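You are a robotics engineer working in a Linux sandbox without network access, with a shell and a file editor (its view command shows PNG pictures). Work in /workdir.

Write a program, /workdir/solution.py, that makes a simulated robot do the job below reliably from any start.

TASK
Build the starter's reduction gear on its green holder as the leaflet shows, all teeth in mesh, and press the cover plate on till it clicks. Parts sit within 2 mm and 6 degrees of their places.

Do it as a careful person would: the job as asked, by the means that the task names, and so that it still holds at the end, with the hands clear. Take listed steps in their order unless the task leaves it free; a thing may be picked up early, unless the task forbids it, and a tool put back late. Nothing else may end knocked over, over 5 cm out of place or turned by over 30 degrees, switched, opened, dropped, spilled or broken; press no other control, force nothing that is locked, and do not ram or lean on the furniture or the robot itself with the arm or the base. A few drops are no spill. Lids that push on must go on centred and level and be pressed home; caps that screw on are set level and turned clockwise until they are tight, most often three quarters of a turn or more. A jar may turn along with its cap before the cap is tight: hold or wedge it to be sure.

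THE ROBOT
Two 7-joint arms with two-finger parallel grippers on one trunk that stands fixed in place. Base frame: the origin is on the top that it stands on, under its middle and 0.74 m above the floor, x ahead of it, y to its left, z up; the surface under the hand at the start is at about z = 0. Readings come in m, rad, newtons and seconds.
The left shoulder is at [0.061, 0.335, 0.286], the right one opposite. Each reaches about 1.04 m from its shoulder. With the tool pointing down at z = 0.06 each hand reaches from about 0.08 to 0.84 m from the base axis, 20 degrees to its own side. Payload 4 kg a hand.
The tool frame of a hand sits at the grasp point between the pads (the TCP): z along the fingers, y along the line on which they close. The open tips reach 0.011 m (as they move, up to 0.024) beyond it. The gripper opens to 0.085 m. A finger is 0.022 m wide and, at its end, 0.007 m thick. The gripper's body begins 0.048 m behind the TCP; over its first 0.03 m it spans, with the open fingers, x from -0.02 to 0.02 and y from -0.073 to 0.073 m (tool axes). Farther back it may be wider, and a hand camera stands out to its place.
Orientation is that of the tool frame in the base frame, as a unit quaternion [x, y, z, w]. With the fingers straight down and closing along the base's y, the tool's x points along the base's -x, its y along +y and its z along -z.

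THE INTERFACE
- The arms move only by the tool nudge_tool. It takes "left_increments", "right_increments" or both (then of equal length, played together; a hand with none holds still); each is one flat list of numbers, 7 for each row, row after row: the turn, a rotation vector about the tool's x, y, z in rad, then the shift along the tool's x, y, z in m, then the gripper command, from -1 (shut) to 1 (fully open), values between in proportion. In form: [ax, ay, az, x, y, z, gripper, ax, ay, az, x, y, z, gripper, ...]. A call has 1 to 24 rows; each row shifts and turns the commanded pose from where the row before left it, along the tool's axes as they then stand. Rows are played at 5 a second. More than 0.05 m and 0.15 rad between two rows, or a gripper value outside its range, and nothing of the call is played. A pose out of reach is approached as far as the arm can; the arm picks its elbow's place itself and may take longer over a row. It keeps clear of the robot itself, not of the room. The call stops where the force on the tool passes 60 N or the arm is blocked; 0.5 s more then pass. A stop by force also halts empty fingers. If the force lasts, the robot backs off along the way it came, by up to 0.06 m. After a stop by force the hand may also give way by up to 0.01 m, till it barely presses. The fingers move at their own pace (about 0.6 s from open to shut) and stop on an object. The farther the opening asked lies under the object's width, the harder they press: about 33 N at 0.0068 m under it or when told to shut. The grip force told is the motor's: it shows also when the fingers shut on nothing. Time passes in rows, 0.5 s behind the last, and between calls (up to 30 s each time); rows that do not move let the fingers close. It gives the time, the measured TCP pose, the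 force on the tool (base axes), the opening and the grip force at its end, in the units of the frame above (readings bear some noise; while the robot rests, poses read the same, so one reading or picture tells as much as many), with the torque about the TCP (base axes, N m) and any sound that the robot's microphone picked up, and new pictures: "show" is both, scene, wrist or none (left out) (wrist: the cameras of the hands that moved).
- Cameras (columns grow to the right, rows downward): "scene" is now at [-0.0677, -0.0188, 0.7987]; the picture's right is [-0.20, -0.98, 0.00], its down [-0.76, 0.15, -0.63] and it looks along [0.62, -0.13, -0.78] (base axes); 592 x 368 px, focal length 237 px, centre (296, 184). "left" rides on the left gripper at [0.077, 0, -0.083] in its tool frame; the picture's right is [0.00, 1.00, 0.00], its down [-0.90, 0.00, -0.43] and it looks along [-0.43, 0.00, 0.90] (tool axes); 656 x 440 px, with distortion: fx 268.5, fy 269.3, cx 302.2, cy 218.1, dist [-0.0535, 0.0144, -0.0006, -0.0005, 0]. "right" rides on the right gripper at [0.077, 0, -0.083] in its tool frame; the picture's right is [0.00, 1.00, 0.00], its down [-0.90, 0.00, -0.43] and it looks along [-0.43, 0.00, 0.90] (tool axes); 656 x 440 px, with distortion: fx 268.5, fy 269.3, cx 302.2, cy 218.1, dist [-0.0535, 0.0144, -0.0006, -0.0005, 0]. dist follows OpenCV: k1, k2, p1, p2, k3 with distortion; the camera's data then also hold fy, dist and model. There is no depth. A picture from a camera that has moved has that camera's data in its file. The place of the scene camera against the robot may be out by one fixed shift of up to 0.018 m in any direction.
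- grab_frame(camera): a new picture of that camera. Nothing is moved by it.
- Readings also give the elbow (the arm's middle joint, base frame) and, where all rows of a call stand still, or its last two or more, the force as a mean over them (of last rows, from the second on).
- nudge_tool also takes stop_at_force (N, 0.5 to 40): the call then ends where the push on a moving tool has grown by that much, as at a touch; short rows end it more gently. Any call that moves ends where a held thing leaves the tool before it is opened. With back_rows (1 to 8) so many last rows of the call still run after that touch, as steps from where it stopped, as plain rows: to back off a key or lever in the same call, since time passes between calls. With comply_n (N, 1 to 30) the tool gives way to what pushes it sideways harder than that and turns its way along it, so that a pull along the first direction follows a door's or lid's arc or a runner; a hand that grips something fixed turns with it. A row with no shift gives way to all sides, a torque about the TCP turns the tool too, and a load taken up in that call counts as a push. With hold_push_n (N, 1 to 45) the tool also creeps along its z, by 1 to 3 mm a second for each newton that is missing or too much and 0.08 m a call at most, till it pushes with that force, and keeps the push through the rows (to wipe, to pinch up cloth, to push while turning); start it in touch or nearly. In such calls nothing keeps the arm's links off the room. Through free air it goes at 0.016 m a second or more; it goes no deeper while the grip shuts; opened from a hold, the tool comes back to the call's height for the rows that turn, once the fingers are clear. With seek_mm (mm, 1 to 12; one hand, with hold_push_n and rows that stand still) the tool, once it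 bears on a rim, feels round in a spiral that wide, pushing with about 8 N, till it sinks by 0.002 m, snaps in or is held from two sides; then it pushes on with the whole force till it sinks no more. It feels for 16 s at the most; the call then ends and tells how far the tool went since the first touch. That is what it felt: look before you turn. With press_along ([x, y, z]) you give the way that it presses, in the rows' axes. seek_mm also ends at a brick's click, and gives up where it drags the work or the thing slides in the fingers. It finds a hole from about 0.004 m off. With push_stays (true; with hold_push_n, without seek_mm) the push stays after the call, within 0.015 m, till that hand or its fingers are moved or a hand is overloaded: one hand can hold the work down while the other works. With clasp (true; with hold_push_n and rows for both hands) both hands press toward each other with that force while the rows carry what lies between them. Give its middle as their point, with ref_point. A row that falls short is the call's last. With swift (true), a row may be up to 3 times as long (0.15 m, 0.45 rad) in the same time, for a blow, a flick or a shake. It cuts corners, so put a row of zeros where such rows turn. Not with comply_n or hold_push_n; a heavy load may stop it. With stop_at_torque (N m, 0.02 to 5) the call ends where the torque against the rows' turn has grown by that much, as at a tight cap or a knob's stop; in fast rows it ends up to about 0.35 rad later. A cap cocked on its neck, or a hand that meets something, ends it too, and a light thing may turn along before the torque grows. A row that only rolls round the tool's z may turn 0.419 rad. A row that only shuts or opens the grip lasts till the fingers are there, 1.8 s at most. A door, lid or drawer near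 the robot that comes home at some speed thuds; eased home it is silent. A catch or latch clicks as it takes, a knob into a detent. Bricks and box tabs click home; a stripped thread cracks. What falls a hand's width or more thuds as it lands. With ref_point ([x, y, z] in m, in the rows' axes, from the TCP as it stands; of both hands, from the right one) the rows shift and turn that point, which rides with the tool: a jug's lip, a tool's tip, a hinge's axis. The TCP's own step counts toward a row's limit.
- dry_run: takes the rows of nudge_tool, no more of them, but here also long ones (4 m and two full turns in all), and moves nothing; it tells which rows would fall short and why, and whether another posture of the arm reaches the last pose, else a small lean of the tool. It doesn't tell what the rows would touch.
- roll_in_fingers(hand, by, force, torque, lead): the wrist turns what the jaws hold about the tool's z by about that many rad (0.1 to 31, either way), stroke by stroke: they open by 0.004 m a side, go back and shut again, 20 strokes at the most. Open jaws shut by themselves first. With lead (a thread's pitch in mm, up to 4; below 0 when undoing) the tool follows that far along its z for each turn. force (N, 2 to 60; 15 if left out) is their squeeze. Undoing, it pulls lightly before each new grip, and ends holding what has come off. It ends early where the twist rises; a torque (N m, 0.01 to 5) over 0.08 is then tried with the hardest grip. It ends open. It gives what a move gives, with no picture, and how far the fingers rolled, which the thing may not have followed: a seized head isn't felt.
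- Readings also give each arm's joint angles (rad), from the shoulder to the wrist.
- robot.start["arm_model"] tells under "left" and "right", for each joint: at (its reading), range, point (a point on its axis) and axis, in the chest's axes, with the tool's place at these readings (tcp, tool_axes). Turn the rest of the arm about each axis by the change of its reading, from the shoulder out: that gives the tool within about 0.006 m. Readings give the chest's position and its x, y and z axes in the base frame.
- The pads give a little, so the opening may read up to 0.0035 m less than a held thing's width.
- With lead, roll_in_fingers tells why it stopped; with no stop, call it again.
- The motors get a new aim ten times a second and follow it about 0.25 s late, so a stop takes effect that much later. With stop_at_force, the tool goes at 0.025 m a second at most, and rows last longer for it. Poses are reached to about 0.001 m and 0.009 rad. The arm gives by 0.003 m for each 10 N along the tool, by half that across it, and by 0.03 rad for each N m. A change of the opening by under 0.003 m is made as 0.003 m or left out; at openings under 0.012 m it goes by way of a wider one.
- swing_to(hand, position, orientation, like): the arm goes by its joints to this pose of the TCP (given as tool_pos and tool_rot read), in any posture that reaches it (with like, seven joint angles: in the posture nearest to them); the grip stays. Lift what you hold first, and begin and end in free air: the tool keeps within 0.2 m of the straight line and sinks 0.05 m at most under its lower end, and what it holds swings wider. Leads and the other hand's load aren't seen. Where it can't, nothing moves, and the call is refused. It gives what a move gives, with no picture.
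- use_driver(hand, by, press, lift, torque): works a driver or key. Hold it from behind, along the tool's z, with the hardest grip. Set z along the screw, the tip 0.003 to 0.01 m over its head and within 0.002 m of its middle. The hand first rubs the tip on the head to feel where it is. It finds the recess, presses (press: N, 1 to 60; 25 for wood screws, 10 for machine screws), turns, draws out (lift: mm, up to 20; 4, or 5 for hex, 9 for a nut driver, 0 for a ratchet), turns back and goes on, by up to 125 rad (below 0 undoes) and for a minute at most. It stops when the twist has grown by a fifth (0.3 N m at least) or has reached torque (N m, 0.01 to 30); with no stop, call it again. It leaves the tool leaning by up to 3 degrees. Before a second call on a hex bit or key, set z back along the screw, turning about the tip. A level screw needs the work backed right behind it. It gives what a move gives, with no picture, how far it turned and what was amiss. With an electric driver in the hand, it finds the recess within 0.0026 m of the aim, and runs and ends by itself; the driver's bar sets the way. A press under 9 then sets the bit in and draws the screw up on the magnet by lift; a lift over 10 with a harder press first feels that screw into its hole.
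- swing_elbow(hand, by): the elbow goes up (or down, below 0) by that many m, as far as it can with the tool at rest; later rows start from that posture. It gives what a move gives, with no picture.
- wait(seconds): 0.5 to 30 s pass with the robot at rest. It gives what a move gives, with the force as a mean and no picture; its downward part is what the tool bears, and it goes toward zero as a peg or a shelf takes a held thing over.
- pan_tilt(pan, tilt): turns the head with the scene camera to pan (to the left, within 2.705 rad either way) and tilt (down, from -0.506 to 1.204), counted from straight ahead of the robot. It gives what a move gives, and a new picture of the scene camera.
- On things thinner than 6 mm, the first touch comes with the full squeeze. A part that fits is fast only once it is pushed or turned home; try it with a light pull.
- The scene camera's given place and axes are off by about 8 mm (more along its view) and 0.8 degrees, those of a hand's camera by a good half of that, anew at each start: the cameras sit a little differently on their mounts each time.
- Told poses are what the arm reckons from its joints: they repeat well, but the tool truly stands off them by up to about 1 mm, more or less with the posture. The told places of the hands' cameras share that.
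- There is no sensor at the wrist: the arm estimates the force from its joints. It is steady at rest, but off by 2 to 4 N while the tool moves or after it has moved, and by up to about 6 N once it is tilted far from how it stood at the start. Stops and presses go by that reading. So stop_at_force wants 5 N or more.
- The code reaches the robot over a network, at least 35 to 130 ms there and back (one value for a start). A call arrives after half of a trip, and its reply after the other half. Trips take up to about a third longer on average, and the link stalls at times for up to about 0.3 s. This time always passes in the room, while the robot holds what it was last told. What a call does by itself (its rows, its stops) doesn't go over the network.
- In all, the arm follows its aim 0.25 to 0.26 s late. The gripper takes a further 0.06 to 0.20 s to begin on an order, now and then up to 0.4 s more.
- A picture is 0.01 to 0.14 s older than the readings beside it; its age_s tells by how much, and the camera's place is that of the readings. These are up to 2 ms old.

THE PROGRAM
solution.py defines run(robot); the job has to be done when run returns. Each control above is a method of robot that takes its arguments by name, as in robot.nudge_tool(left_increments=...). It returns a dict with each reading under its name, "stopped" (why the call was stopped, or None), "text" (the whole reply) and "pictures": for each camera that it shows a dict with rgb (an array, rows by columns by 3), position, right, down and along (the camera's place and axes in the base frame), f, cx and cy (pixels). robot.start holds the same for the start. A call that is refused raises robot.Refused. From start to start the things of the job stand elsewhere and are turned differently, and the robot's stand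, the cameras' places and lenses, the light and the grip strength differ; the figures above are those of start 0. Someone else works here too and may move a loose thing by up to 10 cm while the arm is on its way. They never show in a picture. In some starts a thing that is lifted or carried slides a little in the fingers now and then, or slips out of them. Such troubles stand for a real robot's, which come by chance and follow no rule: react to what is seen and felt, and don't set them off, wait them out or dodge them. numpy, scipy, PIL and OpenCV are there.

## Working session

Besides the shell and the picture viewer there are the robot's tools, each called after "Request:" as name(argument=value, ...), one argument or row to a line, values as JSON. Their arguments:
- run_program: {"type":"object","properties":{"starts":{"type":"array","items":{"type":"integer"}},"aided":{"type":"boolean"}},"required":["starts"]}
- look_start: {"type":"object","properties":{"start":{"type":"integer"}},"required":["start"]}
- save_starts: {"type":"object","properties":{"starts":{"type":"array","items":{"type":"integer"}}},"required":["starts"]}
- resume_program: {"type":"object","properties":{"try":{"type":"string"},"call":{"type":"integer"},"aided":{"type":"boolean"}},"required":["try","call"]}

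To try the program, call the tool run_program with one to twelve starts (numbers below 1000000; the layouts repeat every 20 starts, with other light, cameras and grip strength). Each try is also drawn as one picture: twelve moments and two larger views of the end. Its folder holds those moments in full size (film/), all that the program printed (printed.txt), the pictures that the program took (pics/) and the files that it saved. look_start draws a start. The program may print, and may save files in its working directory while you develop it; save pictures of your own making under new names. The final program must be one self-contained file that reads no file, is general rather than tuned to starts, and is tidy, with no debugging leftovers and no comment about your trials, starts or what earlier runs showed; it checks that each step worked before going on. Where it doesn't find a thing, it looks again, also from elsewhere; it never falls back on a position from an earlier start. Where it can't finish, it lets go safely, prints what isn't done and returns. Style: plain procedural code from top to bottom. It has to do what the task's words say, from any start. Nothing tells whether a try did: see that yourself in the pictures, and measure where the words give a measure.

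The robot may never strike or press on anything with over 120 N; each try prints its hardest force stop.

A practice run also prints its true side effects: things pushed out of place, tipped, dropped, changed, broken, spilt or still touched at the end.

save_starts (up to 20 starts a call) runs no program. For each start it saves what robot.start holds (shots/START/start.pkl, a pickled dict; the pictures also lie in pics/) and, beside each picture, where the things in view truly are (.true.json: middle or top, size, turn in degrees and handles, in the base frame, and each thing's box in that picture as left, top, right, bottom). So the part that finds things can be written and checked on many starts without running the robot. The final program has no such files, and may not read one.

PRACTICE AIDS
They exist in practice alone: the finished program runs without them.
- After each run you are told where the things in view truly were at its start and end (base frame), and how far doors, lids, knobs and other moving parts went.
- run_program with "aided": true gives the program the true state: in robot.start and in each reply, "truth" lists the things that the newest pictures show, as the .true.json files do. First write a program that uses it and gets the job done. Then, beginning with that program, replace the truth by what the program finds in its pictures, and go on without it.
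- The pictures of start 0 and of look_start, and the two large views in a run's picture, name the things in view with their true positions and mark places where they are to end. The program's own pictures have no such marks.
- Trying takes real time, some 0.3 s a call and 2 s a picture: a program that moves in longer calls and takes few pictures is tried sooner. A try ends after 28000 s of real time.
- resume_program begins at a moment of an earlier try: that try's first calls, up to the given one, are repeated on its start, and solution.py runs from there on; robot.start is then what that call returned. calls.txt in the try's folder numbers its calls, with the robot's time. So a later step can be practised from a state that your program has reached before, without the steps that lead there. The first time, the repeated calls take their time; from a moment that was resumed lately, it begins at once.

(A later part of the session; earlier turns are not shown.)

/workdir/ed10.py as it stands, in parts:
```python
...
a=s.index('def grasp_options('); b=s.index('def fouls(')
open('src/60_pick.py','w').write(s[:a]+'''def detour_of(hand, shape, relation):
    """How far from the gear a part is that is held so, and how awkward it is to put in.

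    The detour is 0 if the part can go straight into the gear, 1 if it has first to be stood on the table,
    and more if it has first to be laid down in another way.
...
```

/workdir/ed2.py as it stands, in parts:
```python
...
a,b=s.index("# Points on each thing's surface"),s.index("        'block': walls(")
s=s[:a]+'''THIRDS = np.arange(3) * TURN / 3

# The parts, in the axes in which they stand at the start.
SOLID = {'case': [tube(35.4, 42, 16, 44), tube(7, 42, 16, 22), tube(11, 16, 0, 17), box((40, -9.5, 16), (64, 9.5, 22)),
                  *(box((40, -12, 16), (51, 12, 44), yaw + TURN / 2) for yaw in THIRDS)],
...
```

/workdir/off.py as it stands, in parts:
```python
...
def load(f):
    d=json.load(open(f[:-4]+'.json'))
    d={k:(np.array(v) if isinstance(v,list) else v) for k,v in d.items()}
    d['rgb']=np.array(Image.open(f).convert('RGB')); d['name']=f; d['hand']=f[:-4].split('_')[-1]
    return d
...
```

View /workdir/pics/end0.png

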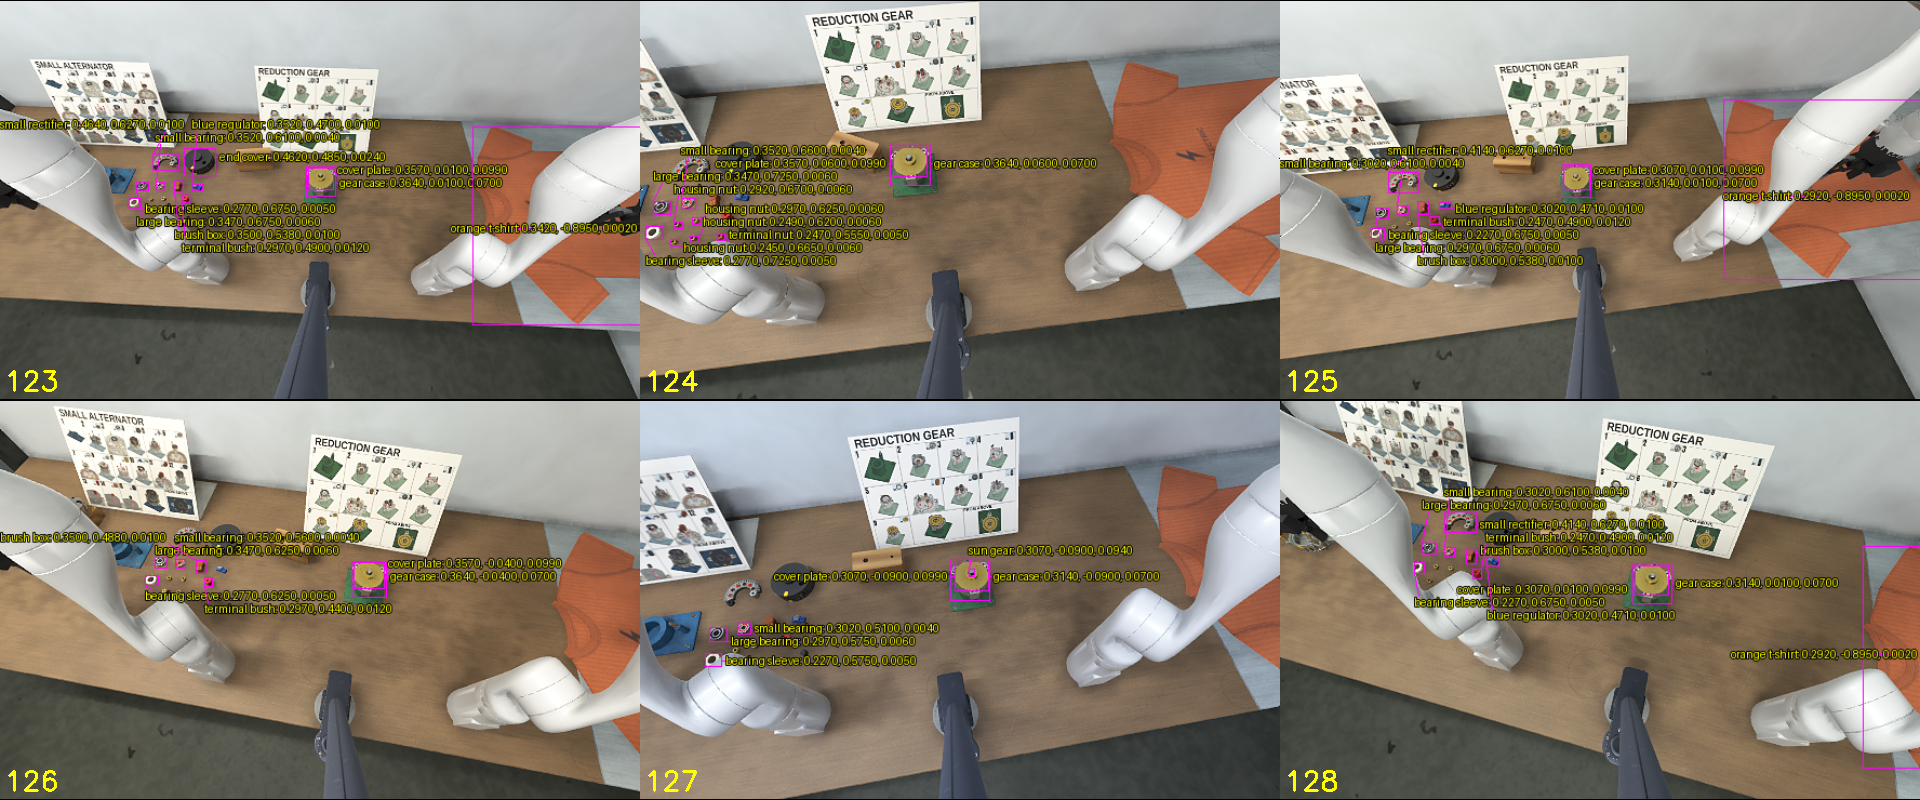

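View /workdir/pics/end1.png

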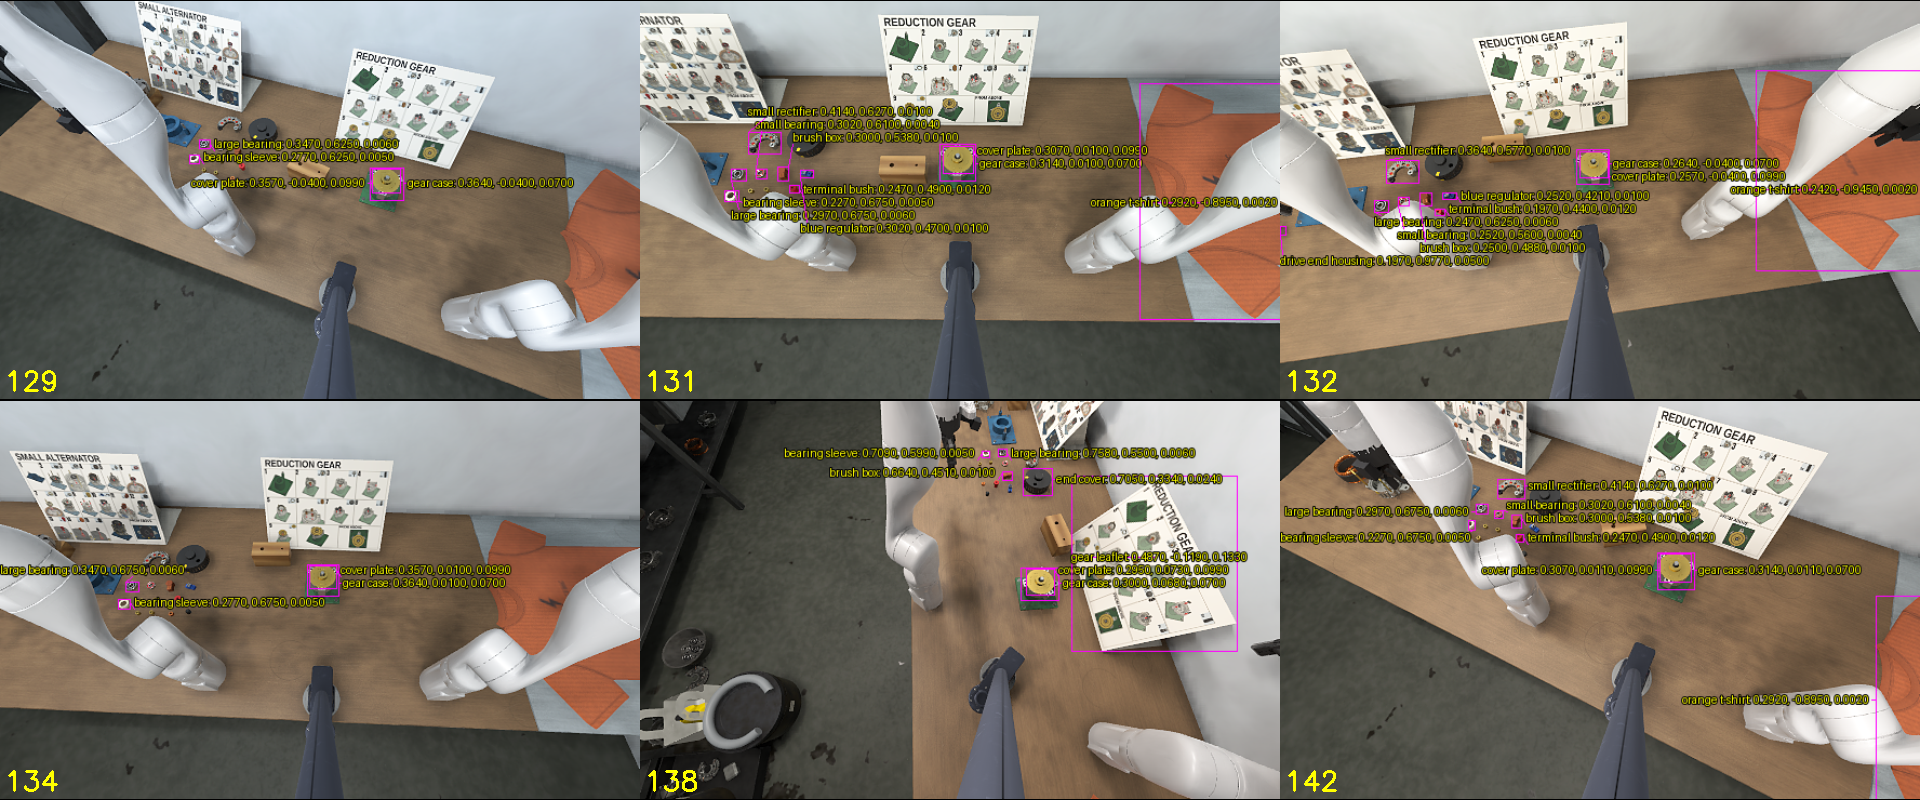

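View /workdir/pics/s.png

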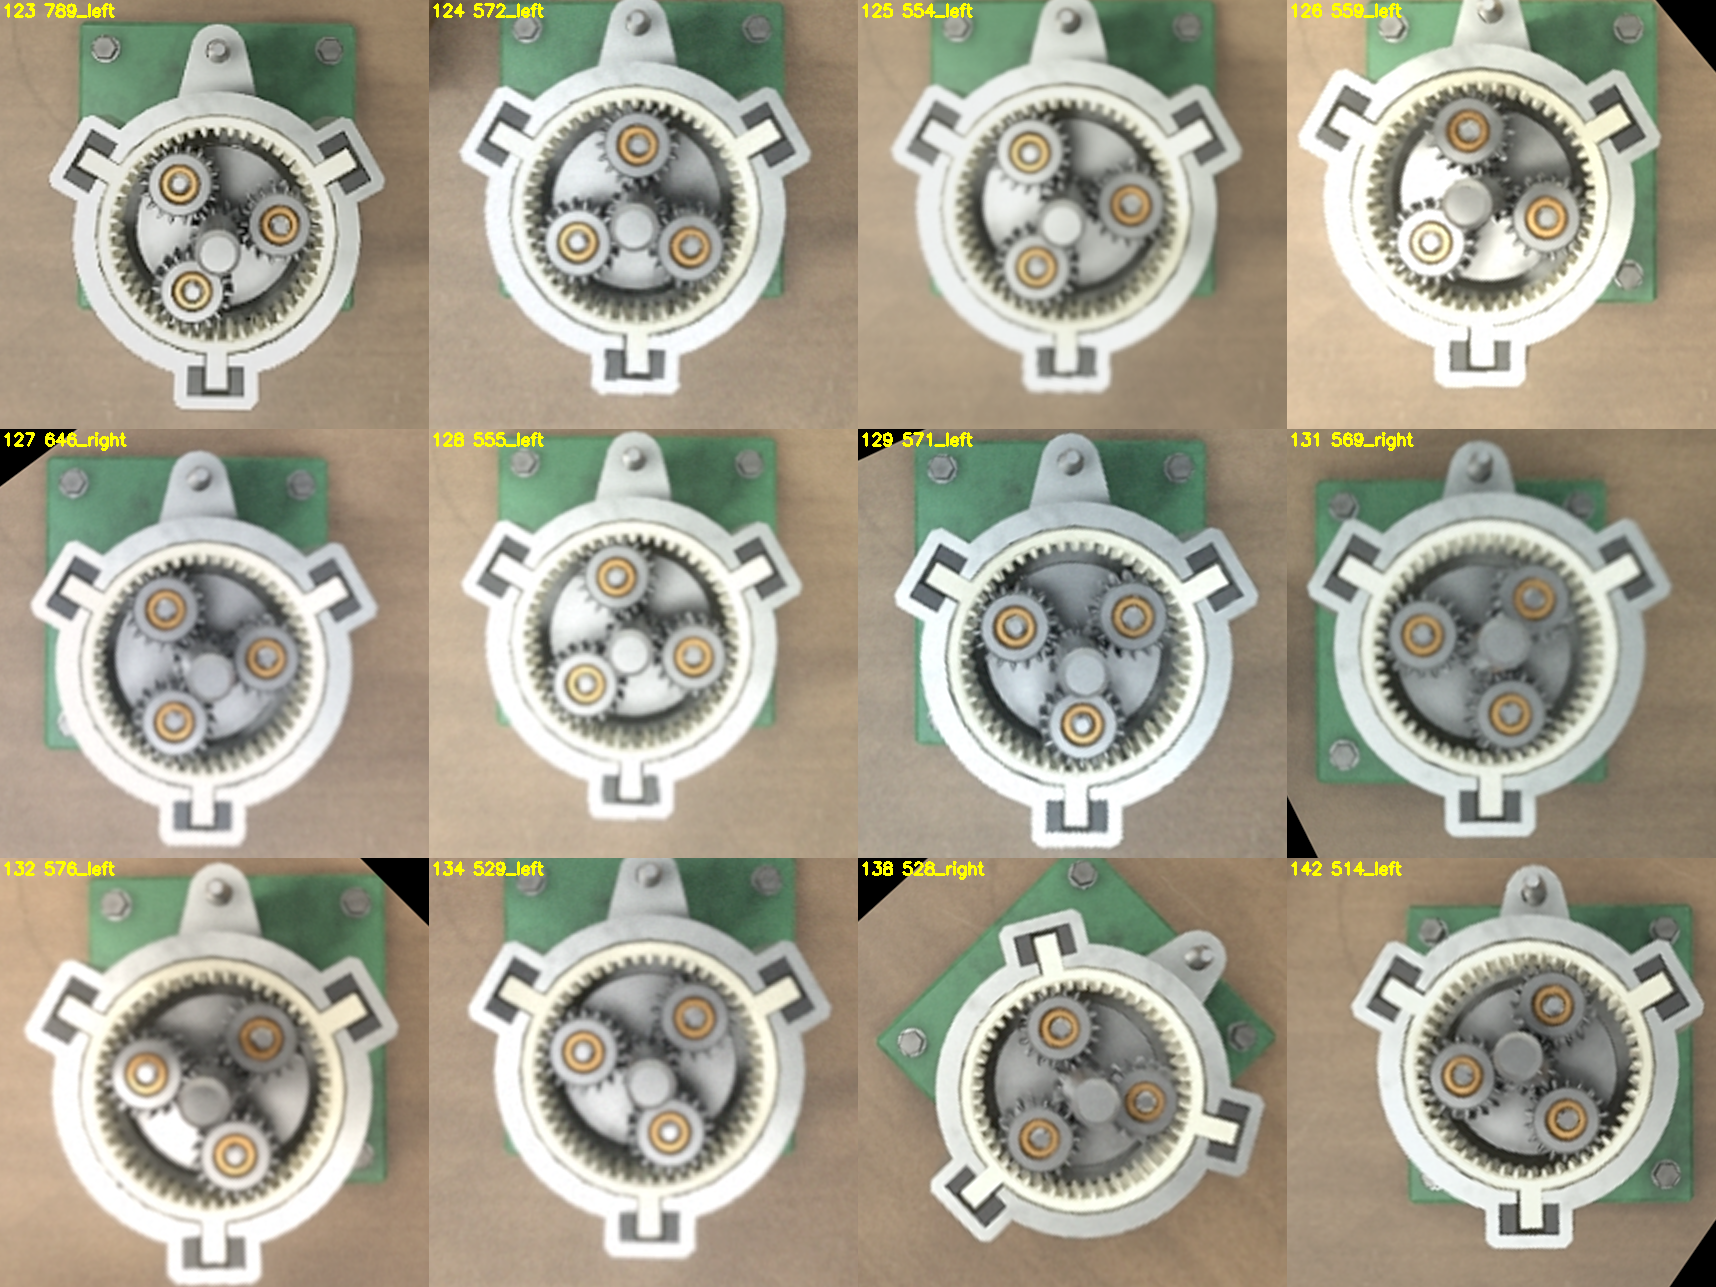

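```bash
cd /workdir && cat > t72.py <<'EOF'
import sys,glob,json,cv2,numpy as np
def crop(run,n,centre,z,half,label=None):
    f=[g for g in glob.glob(f'runs/050_start{run}/pics/*.json') if int(g.split('/')[-1].split('_')[0])==n and 'scene' not in g and 'true' not in g][0]
    j=json.load(open(f)); p=np.array(j['position'])*1000
    A=np.array([j['right'],j['down'],j['along']],float)
    t=np.linspace(-half,half,380); g=np.meshgrid(t,t,indexing='ij'); P=np.stack([centre[0]-g[0],centre[1]-g[1],np.full_like(g[0],z)],-1)
    c=(P-p)@A.T; x,y=c[...,0]/c[...,2],c[...,1]/c[...,2]; r2=x*x+y*y; k=1+j['dist'][0]*r2+j['dist'][1]*r2*r2
    im=cv2.remap(cv2.imread(f[:-4]+'png'),(j['cx']+j['f']*x*k).astype('f4'),(j['cy']+j['fy']*y*k).astype('f4'),cv2.INTER_CUBIC)
    cv2.putText(im,f'{run} {n}',(2,18),0,0.6,(0,255,255),2); return im
def raw(run,n):
    f=[g for g in glob.glob(f'runs/050_start{run}/pics/*.png') if int(g.split('/')[-1].split('_')[0])==n and 'scene' not in g][0]
    im=cv2.imread(f); im=cv2.resize(im,(492,330)); cv2.putText(im,f'{run} {n}',(2,18),0,0.6,(0,255,255),2); return im
if __name__=='__main__':
    run=sys.argv[1]; ns=[int(a) for a in sys.argv[3:]]
    ims=[raw(run,n) for n in ns]
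    while len(ims)%4: ims.append(np.zeros_like(ims[0]))
    cv2.imwrite(sys.argv[2],np.vstack([np.hstack(ims[i:i+4]) for i in range(0,len(ims),4)]))
EOF
python - <<'EOF'
import glob,json,numpy as np
for run in ('123','124'):
    V=[]
    for f in sorted(glob.glob(f'/workdir/runs/050_start{run}/pics/*.json'),key=lambda f:int(f.split('/')[-1].split('_')[0])):
        if 'scene' in f or 'true' in f: continue
        j=json.load(open(f)); V.append((int(f.split('/')[-1].split('_')[0]),np.array(j['position'])*1000))
    print(run,' '.join(f"{m}({q[0]:.0f},{q[1]:.0f},{q[2]:.0f})" for m,q in V[20:]))
EOF
python t72.py 123 pics/a.png 266 283 287 292 297 318 323 348 374 396 403 409
sed -n 260,420p runs/050_start123/calls.txt | cut -c1-170
```

```text
123 66(410,-298,347) 69(398,-271,347) 72(358,37,282) 74(358,84,283) 76(413,7,283) 81(270,205,218) 86(345,201,163) 105(384,3,218) 107(385,3,263) 109(431,-7,263) 112(368,63,263) 115(489,73,217) 120(515,131,179) 140(371,33,217) 142(371,33,229) 144(394,74,229) 146(405,-20,229) 150(140,41,219) 154(205,75,134) 175(358,37,218) 177(358,37,229) 179(358,84,229) 182(412,8,229) 185(266,-165,217) 189(343,-160,134) 208(381,23,218) 210(381,23,229) 212(422,46,229) 214(329,56,229) 223(187,-300,218) 227(256,-343,134) 232(184,-299,219) 235(234,-245,219) 239(313,-254,133) 246(236,-244,219) 250(160,-233,133) 257(208,-240,233) 259(161,-234,233) 261(230,-299,234) 266(228,-314,134) 283(21,-200,218) 286(135,-226,321) 287(135,-226,324) 289(191,-232,324) 292(175,-199,218) 297(177,-277,128) 313(134,-209,324) 315(211,-213,323) 318(175,-200,218) 323(175,-277,127) 339(133,-209,323) 341(211,-214,324) 344(175,-200,218) 348(178,-278,128) 365(134,-209,323) 367(212,-212,322) 370(174,-199,218) 374(174,-278,127) 391(135,-210,323) 393(212,-212,324) 396(175,-200,218) 403(178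,-200,216) 409(304,-203,44) 426(242,219,217) 431(242,296,134) 449(333,23,217) 451(333,23,264) 454(292,47,264) 456(386,56,264) 466(292,355,219) 480(254,295,126) 506(343,-15,218) 508(343,-15,226) 510(319,-56,226) 512(405,-18,227) 515(473,-90,218) 519(531,-138,132) 538(378,-9,218) 540(379,-8,227) 543(414,-39,226) 545(320,-32,226) 548(432,95,218) 552(417,20,131) 572(351,-18,218) 574(352,-18,226) 576(344,-64,226) 578(412,1,226) 582(170,18,219) 586(183,-58,131) 605(362,-19,218) 607(362,-19,232) 609(370,-66,232) 611(411,20,232) 614(259,23,218) 617(262,-71,218) 622(340,-65,131) 639(384,12,218) 641(384,12,232) 643(432,18,232) 645(362,-45,232) 648(382,105,219) 652(393,31,131) 670(365,-18,218) 672(366,-18,232) 674(380,-62,232) 676(408,28,232) 679(328,9,349) 681(356,9,224) 683(358,39,349) 685(397,-35,223) 687(386,8,349) 689(357,9,223) 691(354,-21,348) 693(256,50,349) 695(409,296,349) 697(397,289,348) 703(328,9,348) 705(357,9,223) 707(359,-20,348) 709(397,54,223) 711(387,11,349) 713(358,10,222) 715(353,39,348) 717(257,-50,347) 719(410,-299,348) 721(397,-271,348) 724(259,24,218) 728(200,66,132) 747(333,23,217) 749(334,24,239) 751(293,48,239) 753(387,56,240) 761(473,224,218) 765(548,226,222) 787(385,9,218) 789(386,9,260) 791(432,9,261) 793(354,-45,261) 796(400,-211,218) 800(410,-270,131) 822(359,-18,218)
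124 62(411,-297,348) 65(400,-220,348) 68(358,88,283) 70(358,134,282) 72(412,59,283) 77(203,165,218) 82(247,223,165) 102(377,40,217) 104(376,40,263) 106(409,5,263) 108(398,98,263) 116(469,370,218) 121(529,388,180) 141(383,69,218) 143(384,69,230) 146(428,85,230) 148(375,7,230) 151(354,-222,218) 155(426,-246,135) 175(357,32,217) 177(357,32,230) 179(357,-15,230) 182(412,61,230) 185(355,-133,218) 189(405,-191,135) 210(382,74,218) 212(382,73,230) 214(422,98,230) 216(384,12,229) 220(200,-149,218) 224(242,-215,135) 243(381,46,219) 245(382,46,265) 248(423,23,265) 250(329,13,265) 253(361,335,217) 257(364,273,127) 276(371,36,218) 279(372,35,226) 281(395,-6,226) 283(403,88,226) 286(189,-41,218) 290(262,-14,133) 295(190,-41,218) 298(275,-165,219) 302(333,-116,133) 320(379,78,218) 322(379,77,226) 324(415,107,227) 326(392,16,226) 329(164,-12,219) 334(178,-88,133) 353(362,32,218) 355(363,32,226) 357(371,-14,226) 359(412,70,226) 362(328,56,348) 364(357,60,223) 366(357,90,348) 369(401,19,223) 371(388,61,349) 373(357,60,224) 375(357,29,348) 377(257,50,348) 379(409,296,349) 381(397,338,348) 389(328,57,349) 391(358,60,224) 393(362,30,348) 395(394,108,224) 397(388,64,348) 399(358,59,222) 401(351,89,348) 403(257,-51,347) 405(410,-298,347) 407(398,-220,348) 411(270,-24,218) 415(283,51,132) 432(363,87,218) 435(363,87,231) 437(371,133,232) 439(412,49,232) 443(262,-69,218) 447(340,-72,132) 465(386,56,218) 467(386,56,231) 469(433,51,232) 471(362,114,232) 474(311,-214,218) 478(325,-138,132) 500(367,86,218) 502(367,86,231) 504(382,131,230) 506(409,41,232) 509(522,-268,218) 514(600,-280,132) 531(386,56,217) 533(386,56,240) 535(433,50,239) 537(362,114,240) 545(425,177,216) 549(501,178,222) 570(385,58,218) 572(385,56,261) 574(433,55,261) 576(352,5,260) 579(445,-94,218) 583(434,-155,131) 604(352,32,218)
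260 477.4 s nudge_tool
261 479.3 s nudge_tool
262 481.3 s nudge_tool
263 482.4 s nudge_tool
264 484.2 s nudge_tool
265 485.1 s nudge_tool
266 520.1 s nudge_tool
267 521.7 s nudge_tool
268 523.0 s nudge_tool
269 524.4 s nudge_tool
270 525.3 s nudge_tool
271 526.8 s nudge_tool
272 527.8 s nudge_tool
273 528.7 s nudge_tool
274 528.8 s dry_run
275 532.1 s nudge_tool
276 532.2 s dry_run
277 537.1 s nudge_tool
278 542.0 s dry_run
279 542.0 s dry_run
280 545.0 s nudge_tool
281 545.6 s dry_run
282 545.6 s dry_run
283 547.6 s nudge_tool
284 551.3 s nudge_tool
285 553.2 s nudge_tool
286 555.0 s nudge_tool
287 556.4 s nudge_tool
288 558.1 s nudge_tool
289 559.1 s nudge_tool
290 592.4 s nudge_tool
291 594.0 s nudge_tool
292 595.1 s nudge_tool
293 596.4 s nudge_tool
294 597.4 s nudge_tool
295 598.9 s nudge_tool
296 599.9 s nudge_tool
297 600.8 s nudge_tool
298 600.9 s dry_run
299 604.2 s nudge_tool
300 604.3 s dry_run
301 609.2 s nudge_tool
302 611.3 s dry_run
303 611.3 s dry_run
304 614.5 s nudge_tool
305 615.1 s dry_run
306 615.1 s dry_run
307 617.1 s nudge_tool
308 620.8 s nudge_tool
309 622.7 s nudge_tool
310 624.5 s nudge_tool
311 625.9 s nudge_tool
312 627.6 s nudge_tool
313 628.5 s nudge_tool
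314 663.6 s nudge_tool
315 665.1 s nudge_tool
316 666.3 s nudge_tool
317 667.6 s nudge_tool
318 668.5 s nudge_tool
319 670.1 s nudge_tool
320 671.0 s nudge_tool
321 672.0 s nudge_tool
322 672.0 s dry_run
323 675.4 s nudge_tool
324 675.5 s dry_run
325 680.4 s nudge_tool
326 682.4 s dry_run
327 682.4 s dry_run
328 685.5 s nudge_tool
329 686.0 s dry_run
330 686.1 s dry_run
331 688.2 s nudge_tool
332 692.0 s nudge_tool
333 693.9 s nudge_tool
334 695.5 s nudge_tool
335 696.8 s nudge_tool
336 698.6 s nudge_tool
337 699.5 s nudge_tool
338 734.5 s nudge_tool
339 736.0 s nudge_tool
340 737.4 s nudge_tool
341 738.8 s nudge_tool
342 739.8 s nudge_tool
343 741.3 s nudge_tool
344 742.2 s nudge_tool
345 743.2 s nudge_tool
346 743.2 s dry_run
347 746.6 s nudge_tool
348 746.7 s dry_run
349 751.6 s nudge_tool
350 753.8 s dry_run
351 753.8 s dry_run
352 757.0 s nudge_tool
353 757.7 s dry_run
354 763.2 s nudge_tool
355 764.9 s nudge_tool
356 765.0 s dry_run
357 766.2 s swing_elbow
358 766.3 s dry_run
359 773.1 s nudge_tool
360 773.8 s dry_run
361 774.6 s swing_elbow
362 774.7 s dry_run
363 778.5 s nudge_tool
364 782.3 s nudge_tool
365 784.2 s nudge_tool
366 786.0 s nudge_tool
367 787.3 s nudge_tool
368 789.1 s nudge_tool
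369 790.0 s nudge_tool
370 794.3 s swing_elbow
371 794.4 s dry_run
372 798.4 s nudge_tool
373 800.1 s nudge_tool
374 801.6 s nudge_tool
375 802.8 s nudge_tool
376 804.1 s nudge_tool
377 805.0 s nudge_tool
378 806.6 s nudge_tool
379 807.1 s dry_run
380 807.2 s dry_run
381 812.3 s nudge_tool
382 813.0 s dry_run
383 814.6 s swing_elbow
384 814.6 s dry_run
385 816.8 s nudge_tool
386 820.3 s nudge_tool
387 822.2 s nudge_tool
388 823.5 s nudge_tool
389 824.7 s nudge_tool
390 826.4 s nudge_tool
391 826.5 s dry_run
392 829.2 s nudge_tool
393 830.1 s nudge_tool
394 832.1 s nudge_tool
395 833.2 s nudge_tool
396 834.4 s nudge_tool
397 835.3 s nudge_tool
398 836.6 s nudge_tool
399 839.2 s nudge_tool
400 840.2 s nudge_tool
401 841.1 s nudge_tool
402 841.2 s dry_run
403 843.3 s nudge_tool
404 844.4 s dry_run
405 845.9 s nudge_tool
406 847.5 s swing_elbow
407 847.6 s dry_run
408 849.1 s nudge_tool
409 849.2 s dry_run
410 852.8 s nudge_tool
411 853.1 s dry_run
412 858.6 s nudge_tool
413 859.9 s nudge_tool
414 860.0 s dry_run
415 860.0 s dry_run
416 860.1 s dry_run
417 860.2 s dry_run
418 860.3 s dry_run
419 860.3 s dry_run
420 863.1 s nudge_tool
```

View /workdir/pics/a.png

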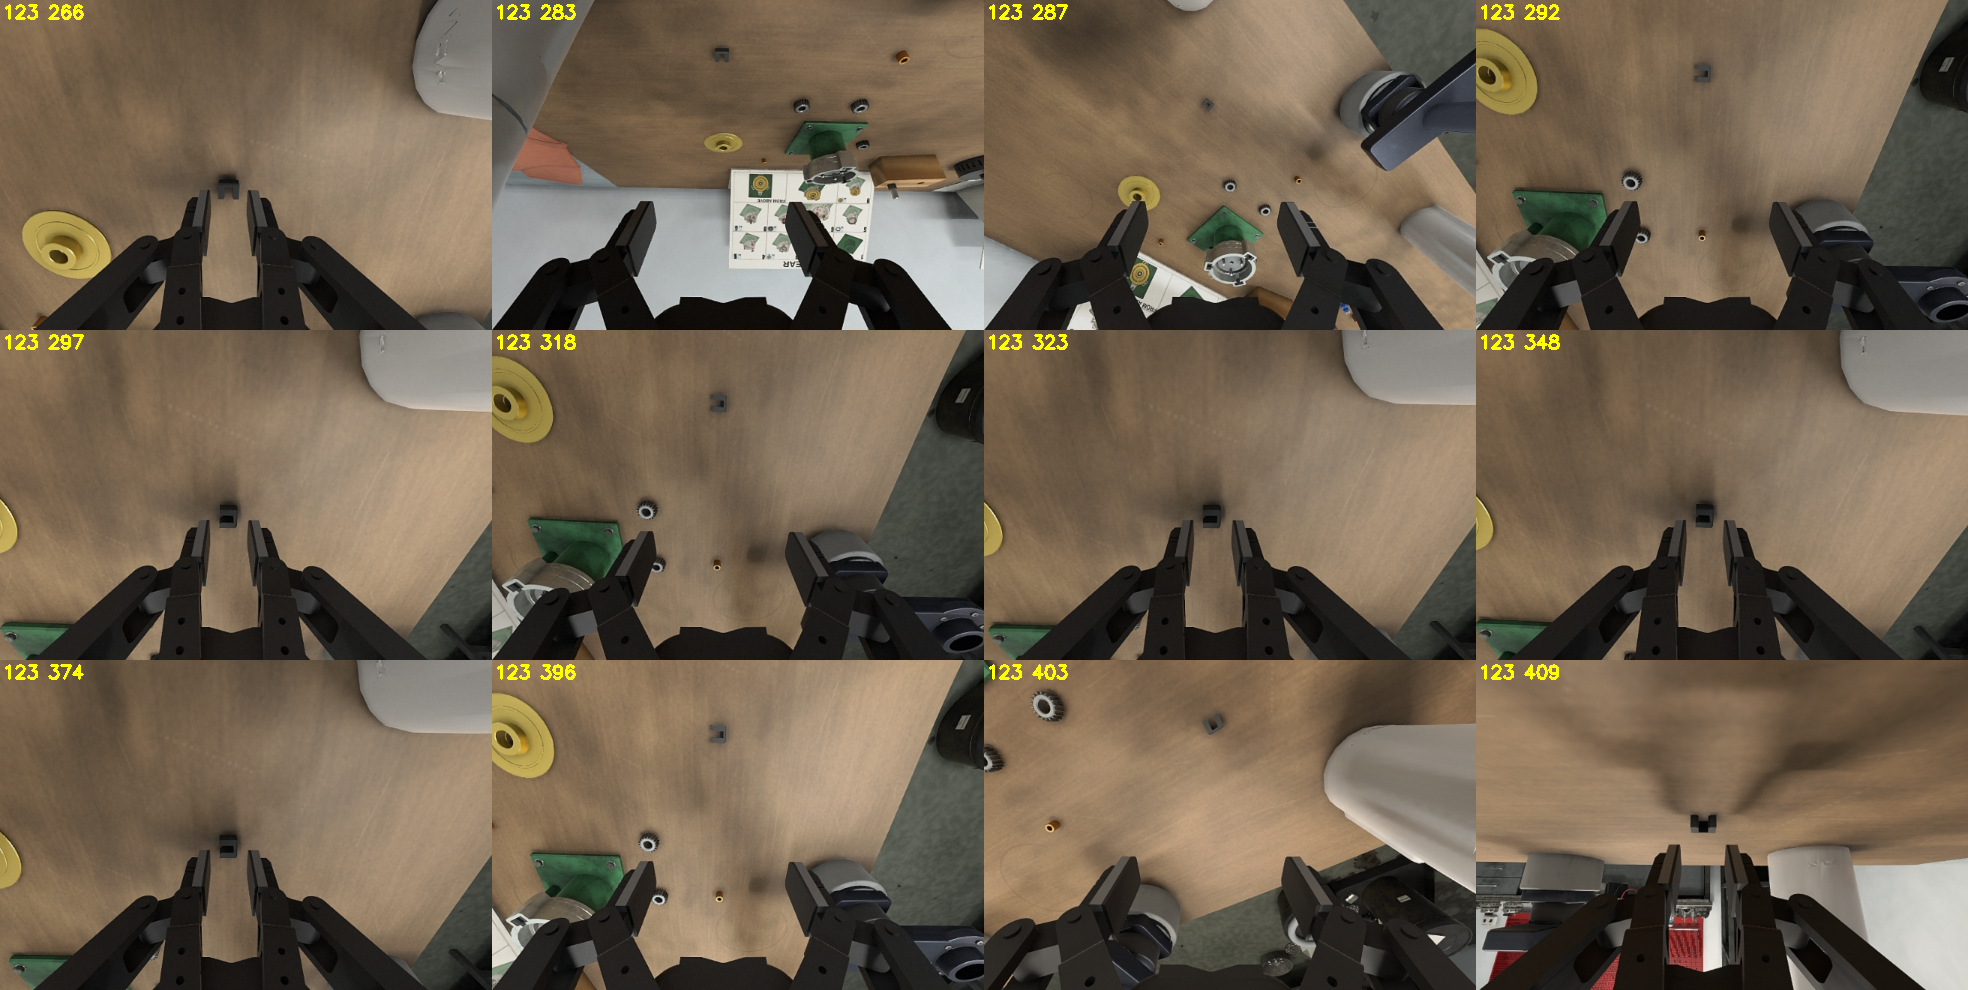

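```bash
cd /workdir && grep -n "^def " solution.py | sed -n 1,200p; ls runs/050_start123 | head
```

```text
30:def polar(radius, angle):
34:def nearest(angle, to, period=TURN):
38:def distance(points, spot):
43:def arc(radius, z, count, centre=(0, 0), start=0.0, end=TURN):
49:def spokes(radius, z, count):
53:def edge(a, b, count):
59:def oblong(x0, x1, half, z, count, corner):
64:def frame(place):
72:def place_of(matrix):
76:def moved(points, matrix):
80:def placed(outline, place):
85:def turned(outline, yaw):
89:def walls(outline, bottom=0, step=6):
95:def mirrored(*pieces):
100:def threefold(*pieces):
106:def tube(inner, outer, low, high, centre=(0, 0), teeth=None):
111:def box(low, high, yaw=0.0):
115:def inside(solid, points):
125:def filled(solid, step=7):
139:def sharp_edges(solid, step):
163:def gripper_boxes(width):
251:def form(kind, outline, period, tint, level, face, around, grips, origin=(0, 0, 0), tilt=0.0):
262:def all_round(z, width, bite, count=18):
266:def sides(x, z, width, bite):
270:def ends(x, z, width, bite):
317:def across(width, low, high, radius=0):
323:def flats(width, way, outline):
342:def pose(x, y, z, yaw=0.0, pitch=0.0, roll=0.0):
346:def axes_of(q):
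350:def raised(q, by):
354:def at_height(q, z):
358:def tip_reach(width):
363:def middle_yaw(hand, xy):
369:def measured(hand):
378:def opening(hand):
382:def is_at(hand, q):
386:def stations(start, poses, step, turn):
395:def increments(hand, path):
404:def play(hand, path, **options):
412:def move(hand, poses, step=45.0, show='none', **options):
433:def ease_arm(hand):
454:def reachable(hand, poses):
462:def route(hand, start, goal, height):
475:def set_fingers(hand, width, show='none'):
480:def trim(hand, goal, tolerance, lead=(0, 0, 0)):
490:def bear_down(hand, force, slide=0, **options):
501:def picture(camera):
515:def mounted(view, mount):
523:def project(view, points):
534:def in_base(outline, tool):
539:def silhouette(view, bodies):
549:def masked(view):
560:def sample(image, pixels, how=cv2.INTER_LINEAR):
567:def find_edges(view, outline, reach):
588:def fit(scene, guess, spread, reaches=(3, 2, 1.5, 1.5)):
614:def overhead(view, centre, half, z, cell, layer='tones'):
626:def tinted(view):
640:def grain(image):
647:def stencil(outline, cell):
657:def match(views, outlines, centre, half, cell):
669:def peak(score):
673:def best_cells(score, apart, least, count):
682:def surface(thing):
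686:def fixtures():
690:def obstacles(but=None):
695:def hand_points(q, width):
700:def gaps_to(bodies, points):
706:def room(poses, width, points, load=None, enough=0):
723:def load_points():
728:def wound(hand, q):
732:def strain(hand, q):
742:def way_to(hand, goal, height=SKY, then=(), but=None):
760:def go(hand, goal, height=SKY, then=(), but=None, show='none'):
776:def park(hand):
786:def take_turn(hand):
795:def spot_holder(view, centre, half):
810:def calibrate(hand, views):
845:def hidden(view, points):
857:def tint_shares(views, tints, centre, half, z, cell):
868:def along(share, outline, cell):
872:def find_leaflet(views):
884:def find_block(views):
894:def seen_from(name, xy):
899:def on_block(xy):
903:def could_lie(xy):
910:def is_by_gear(xy):
915:def is_overhung(xy):
919:def level_at(xy):
925:def ground(shape, xy):
934:def patches(shape, views, centre, half):
952:def stands_out(thing, view):
960:def fills(thing, view):
966:def sharpest(views, point, size):
977:def flattened(outline, view, near, level):
984:def refine(shape, views, place):
998:def judged(shape, view, place):
1009:def pin_down(shape, view, near):
1023:def search(kind, views, centre, half):
1039:def listed(thing, things):
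1045:def tint_along(view, place, a, b):
1049:def shows_slot(view, place):
1055:def slot_angle(view, place):
1061:def is_upturned(view, place):
1067:def tooth_angle(view, place):
1076:def middle(kind):
1080:def extent(kind):
1085:def aspects(kind, count=200):
1103:def outlines_in(view, kind, centres, turns, every=1):
1110:def is_built_in(kind, centres):
1116:def agreement(kind, views, fields, centres, turns, every):
1130:def any_side(kind):
1135:def unexplained(view, kind):
1143:def marked(view, kind, before=None):
1156:def locate(kind, views, spot, half, feet):
1189:def askew(kind, own, sure):
1202:def strangers(kind, views, centre, half):
1217:def by_holder(x, y):
1221:def holder_for(hand):
1226:def floor_of(hand):
1230:def camera_over(xy, z, yaw):
1235:def look(hand, q, height=SKY):
1240:def look_down(hand, xy, yaw, z=SKY, back=0):
1251:def look_round(hand, spot, z):
1262:def find_holder():
1277:def survey(hand, wide):
1297:def take_stock(wide=False):
1312:def note_clutter(views, centre, half):
1322:def look_about(kind, spot):
1334:def suspect(things):
1342:def note(things, most):
1351:def strike(*things):
1355:def misses_at(spot, kind=None, within=15):
1360:def promise(thing):
1367:def listed_as(kind):
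1373:def built(kind):
1377:def missing():
1388:def lean_of(matrix):
1392:def is_askew(shape):
1396:def is_small(kind):
1400:def rests(shape, relation):
1417:def approaches(shape):
1428:def detour_of(hand, shape, relation):
1444:def failures_like(q):
1449:def grasp_options(thing):
1475:def fouls(q, back, width, opened, thing, others):
1481:def over(plan):
1485:def choose_grasp(thing):
1497:def revisit(thing, view):
1523:def holds(hand):
1527:def withdraw(hand, width, z=SKY):
1534:def aloft(q):
1539:def still_there(plan, thing, above):
1554:def grasp(plan, thing, above=None):
1580:def fetch(thing):
1606:def handy(shape, place, detour):
1612:def free_spots(hand, size, points):
1620:def put_down(hand):
1656:def coax(thing, toward):
1680:def open_ground(thing):
1687:def set_right(thing, toward=None):
1704:def investigate(kind, spot):
1724:def gear_place(hand):
1729:def homes(hand, kind, number=None):
1741:def entries(hand, kind, relation):
1746:def built_things():
1751:def note_gear(view):
1768:def seen_home(hand, kind):
1779:def insert(hand, kind, q):
1803:def seat(hand, kind):
1815:def press_home(hand, kind):
1837:def clear_gear(kind, before, pressed):
1863:def build_in(kind):
1895:def begin(robot):
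1919:def look_over():
1927:def build():
1934:def leave_off():
1943:def report():
1952:def run(robot):
calls.txt
film
film.png
pics
printed.txt
solution.py
```

```bash
cd /workdir && python t72.py 123 pics/a.png 614 617 652 670 672 681 693 724 && python t72.py 124 pics/b.png 286 295 298 334 355 364 377 411 && python -c "
import cv2,numpy as np
cv2.imwrite('pics/a.png',np.vstack([cv2.imread('pics/a.png'),cv2.imread('pics/b.png')]))"
```

```text
(no output)
```

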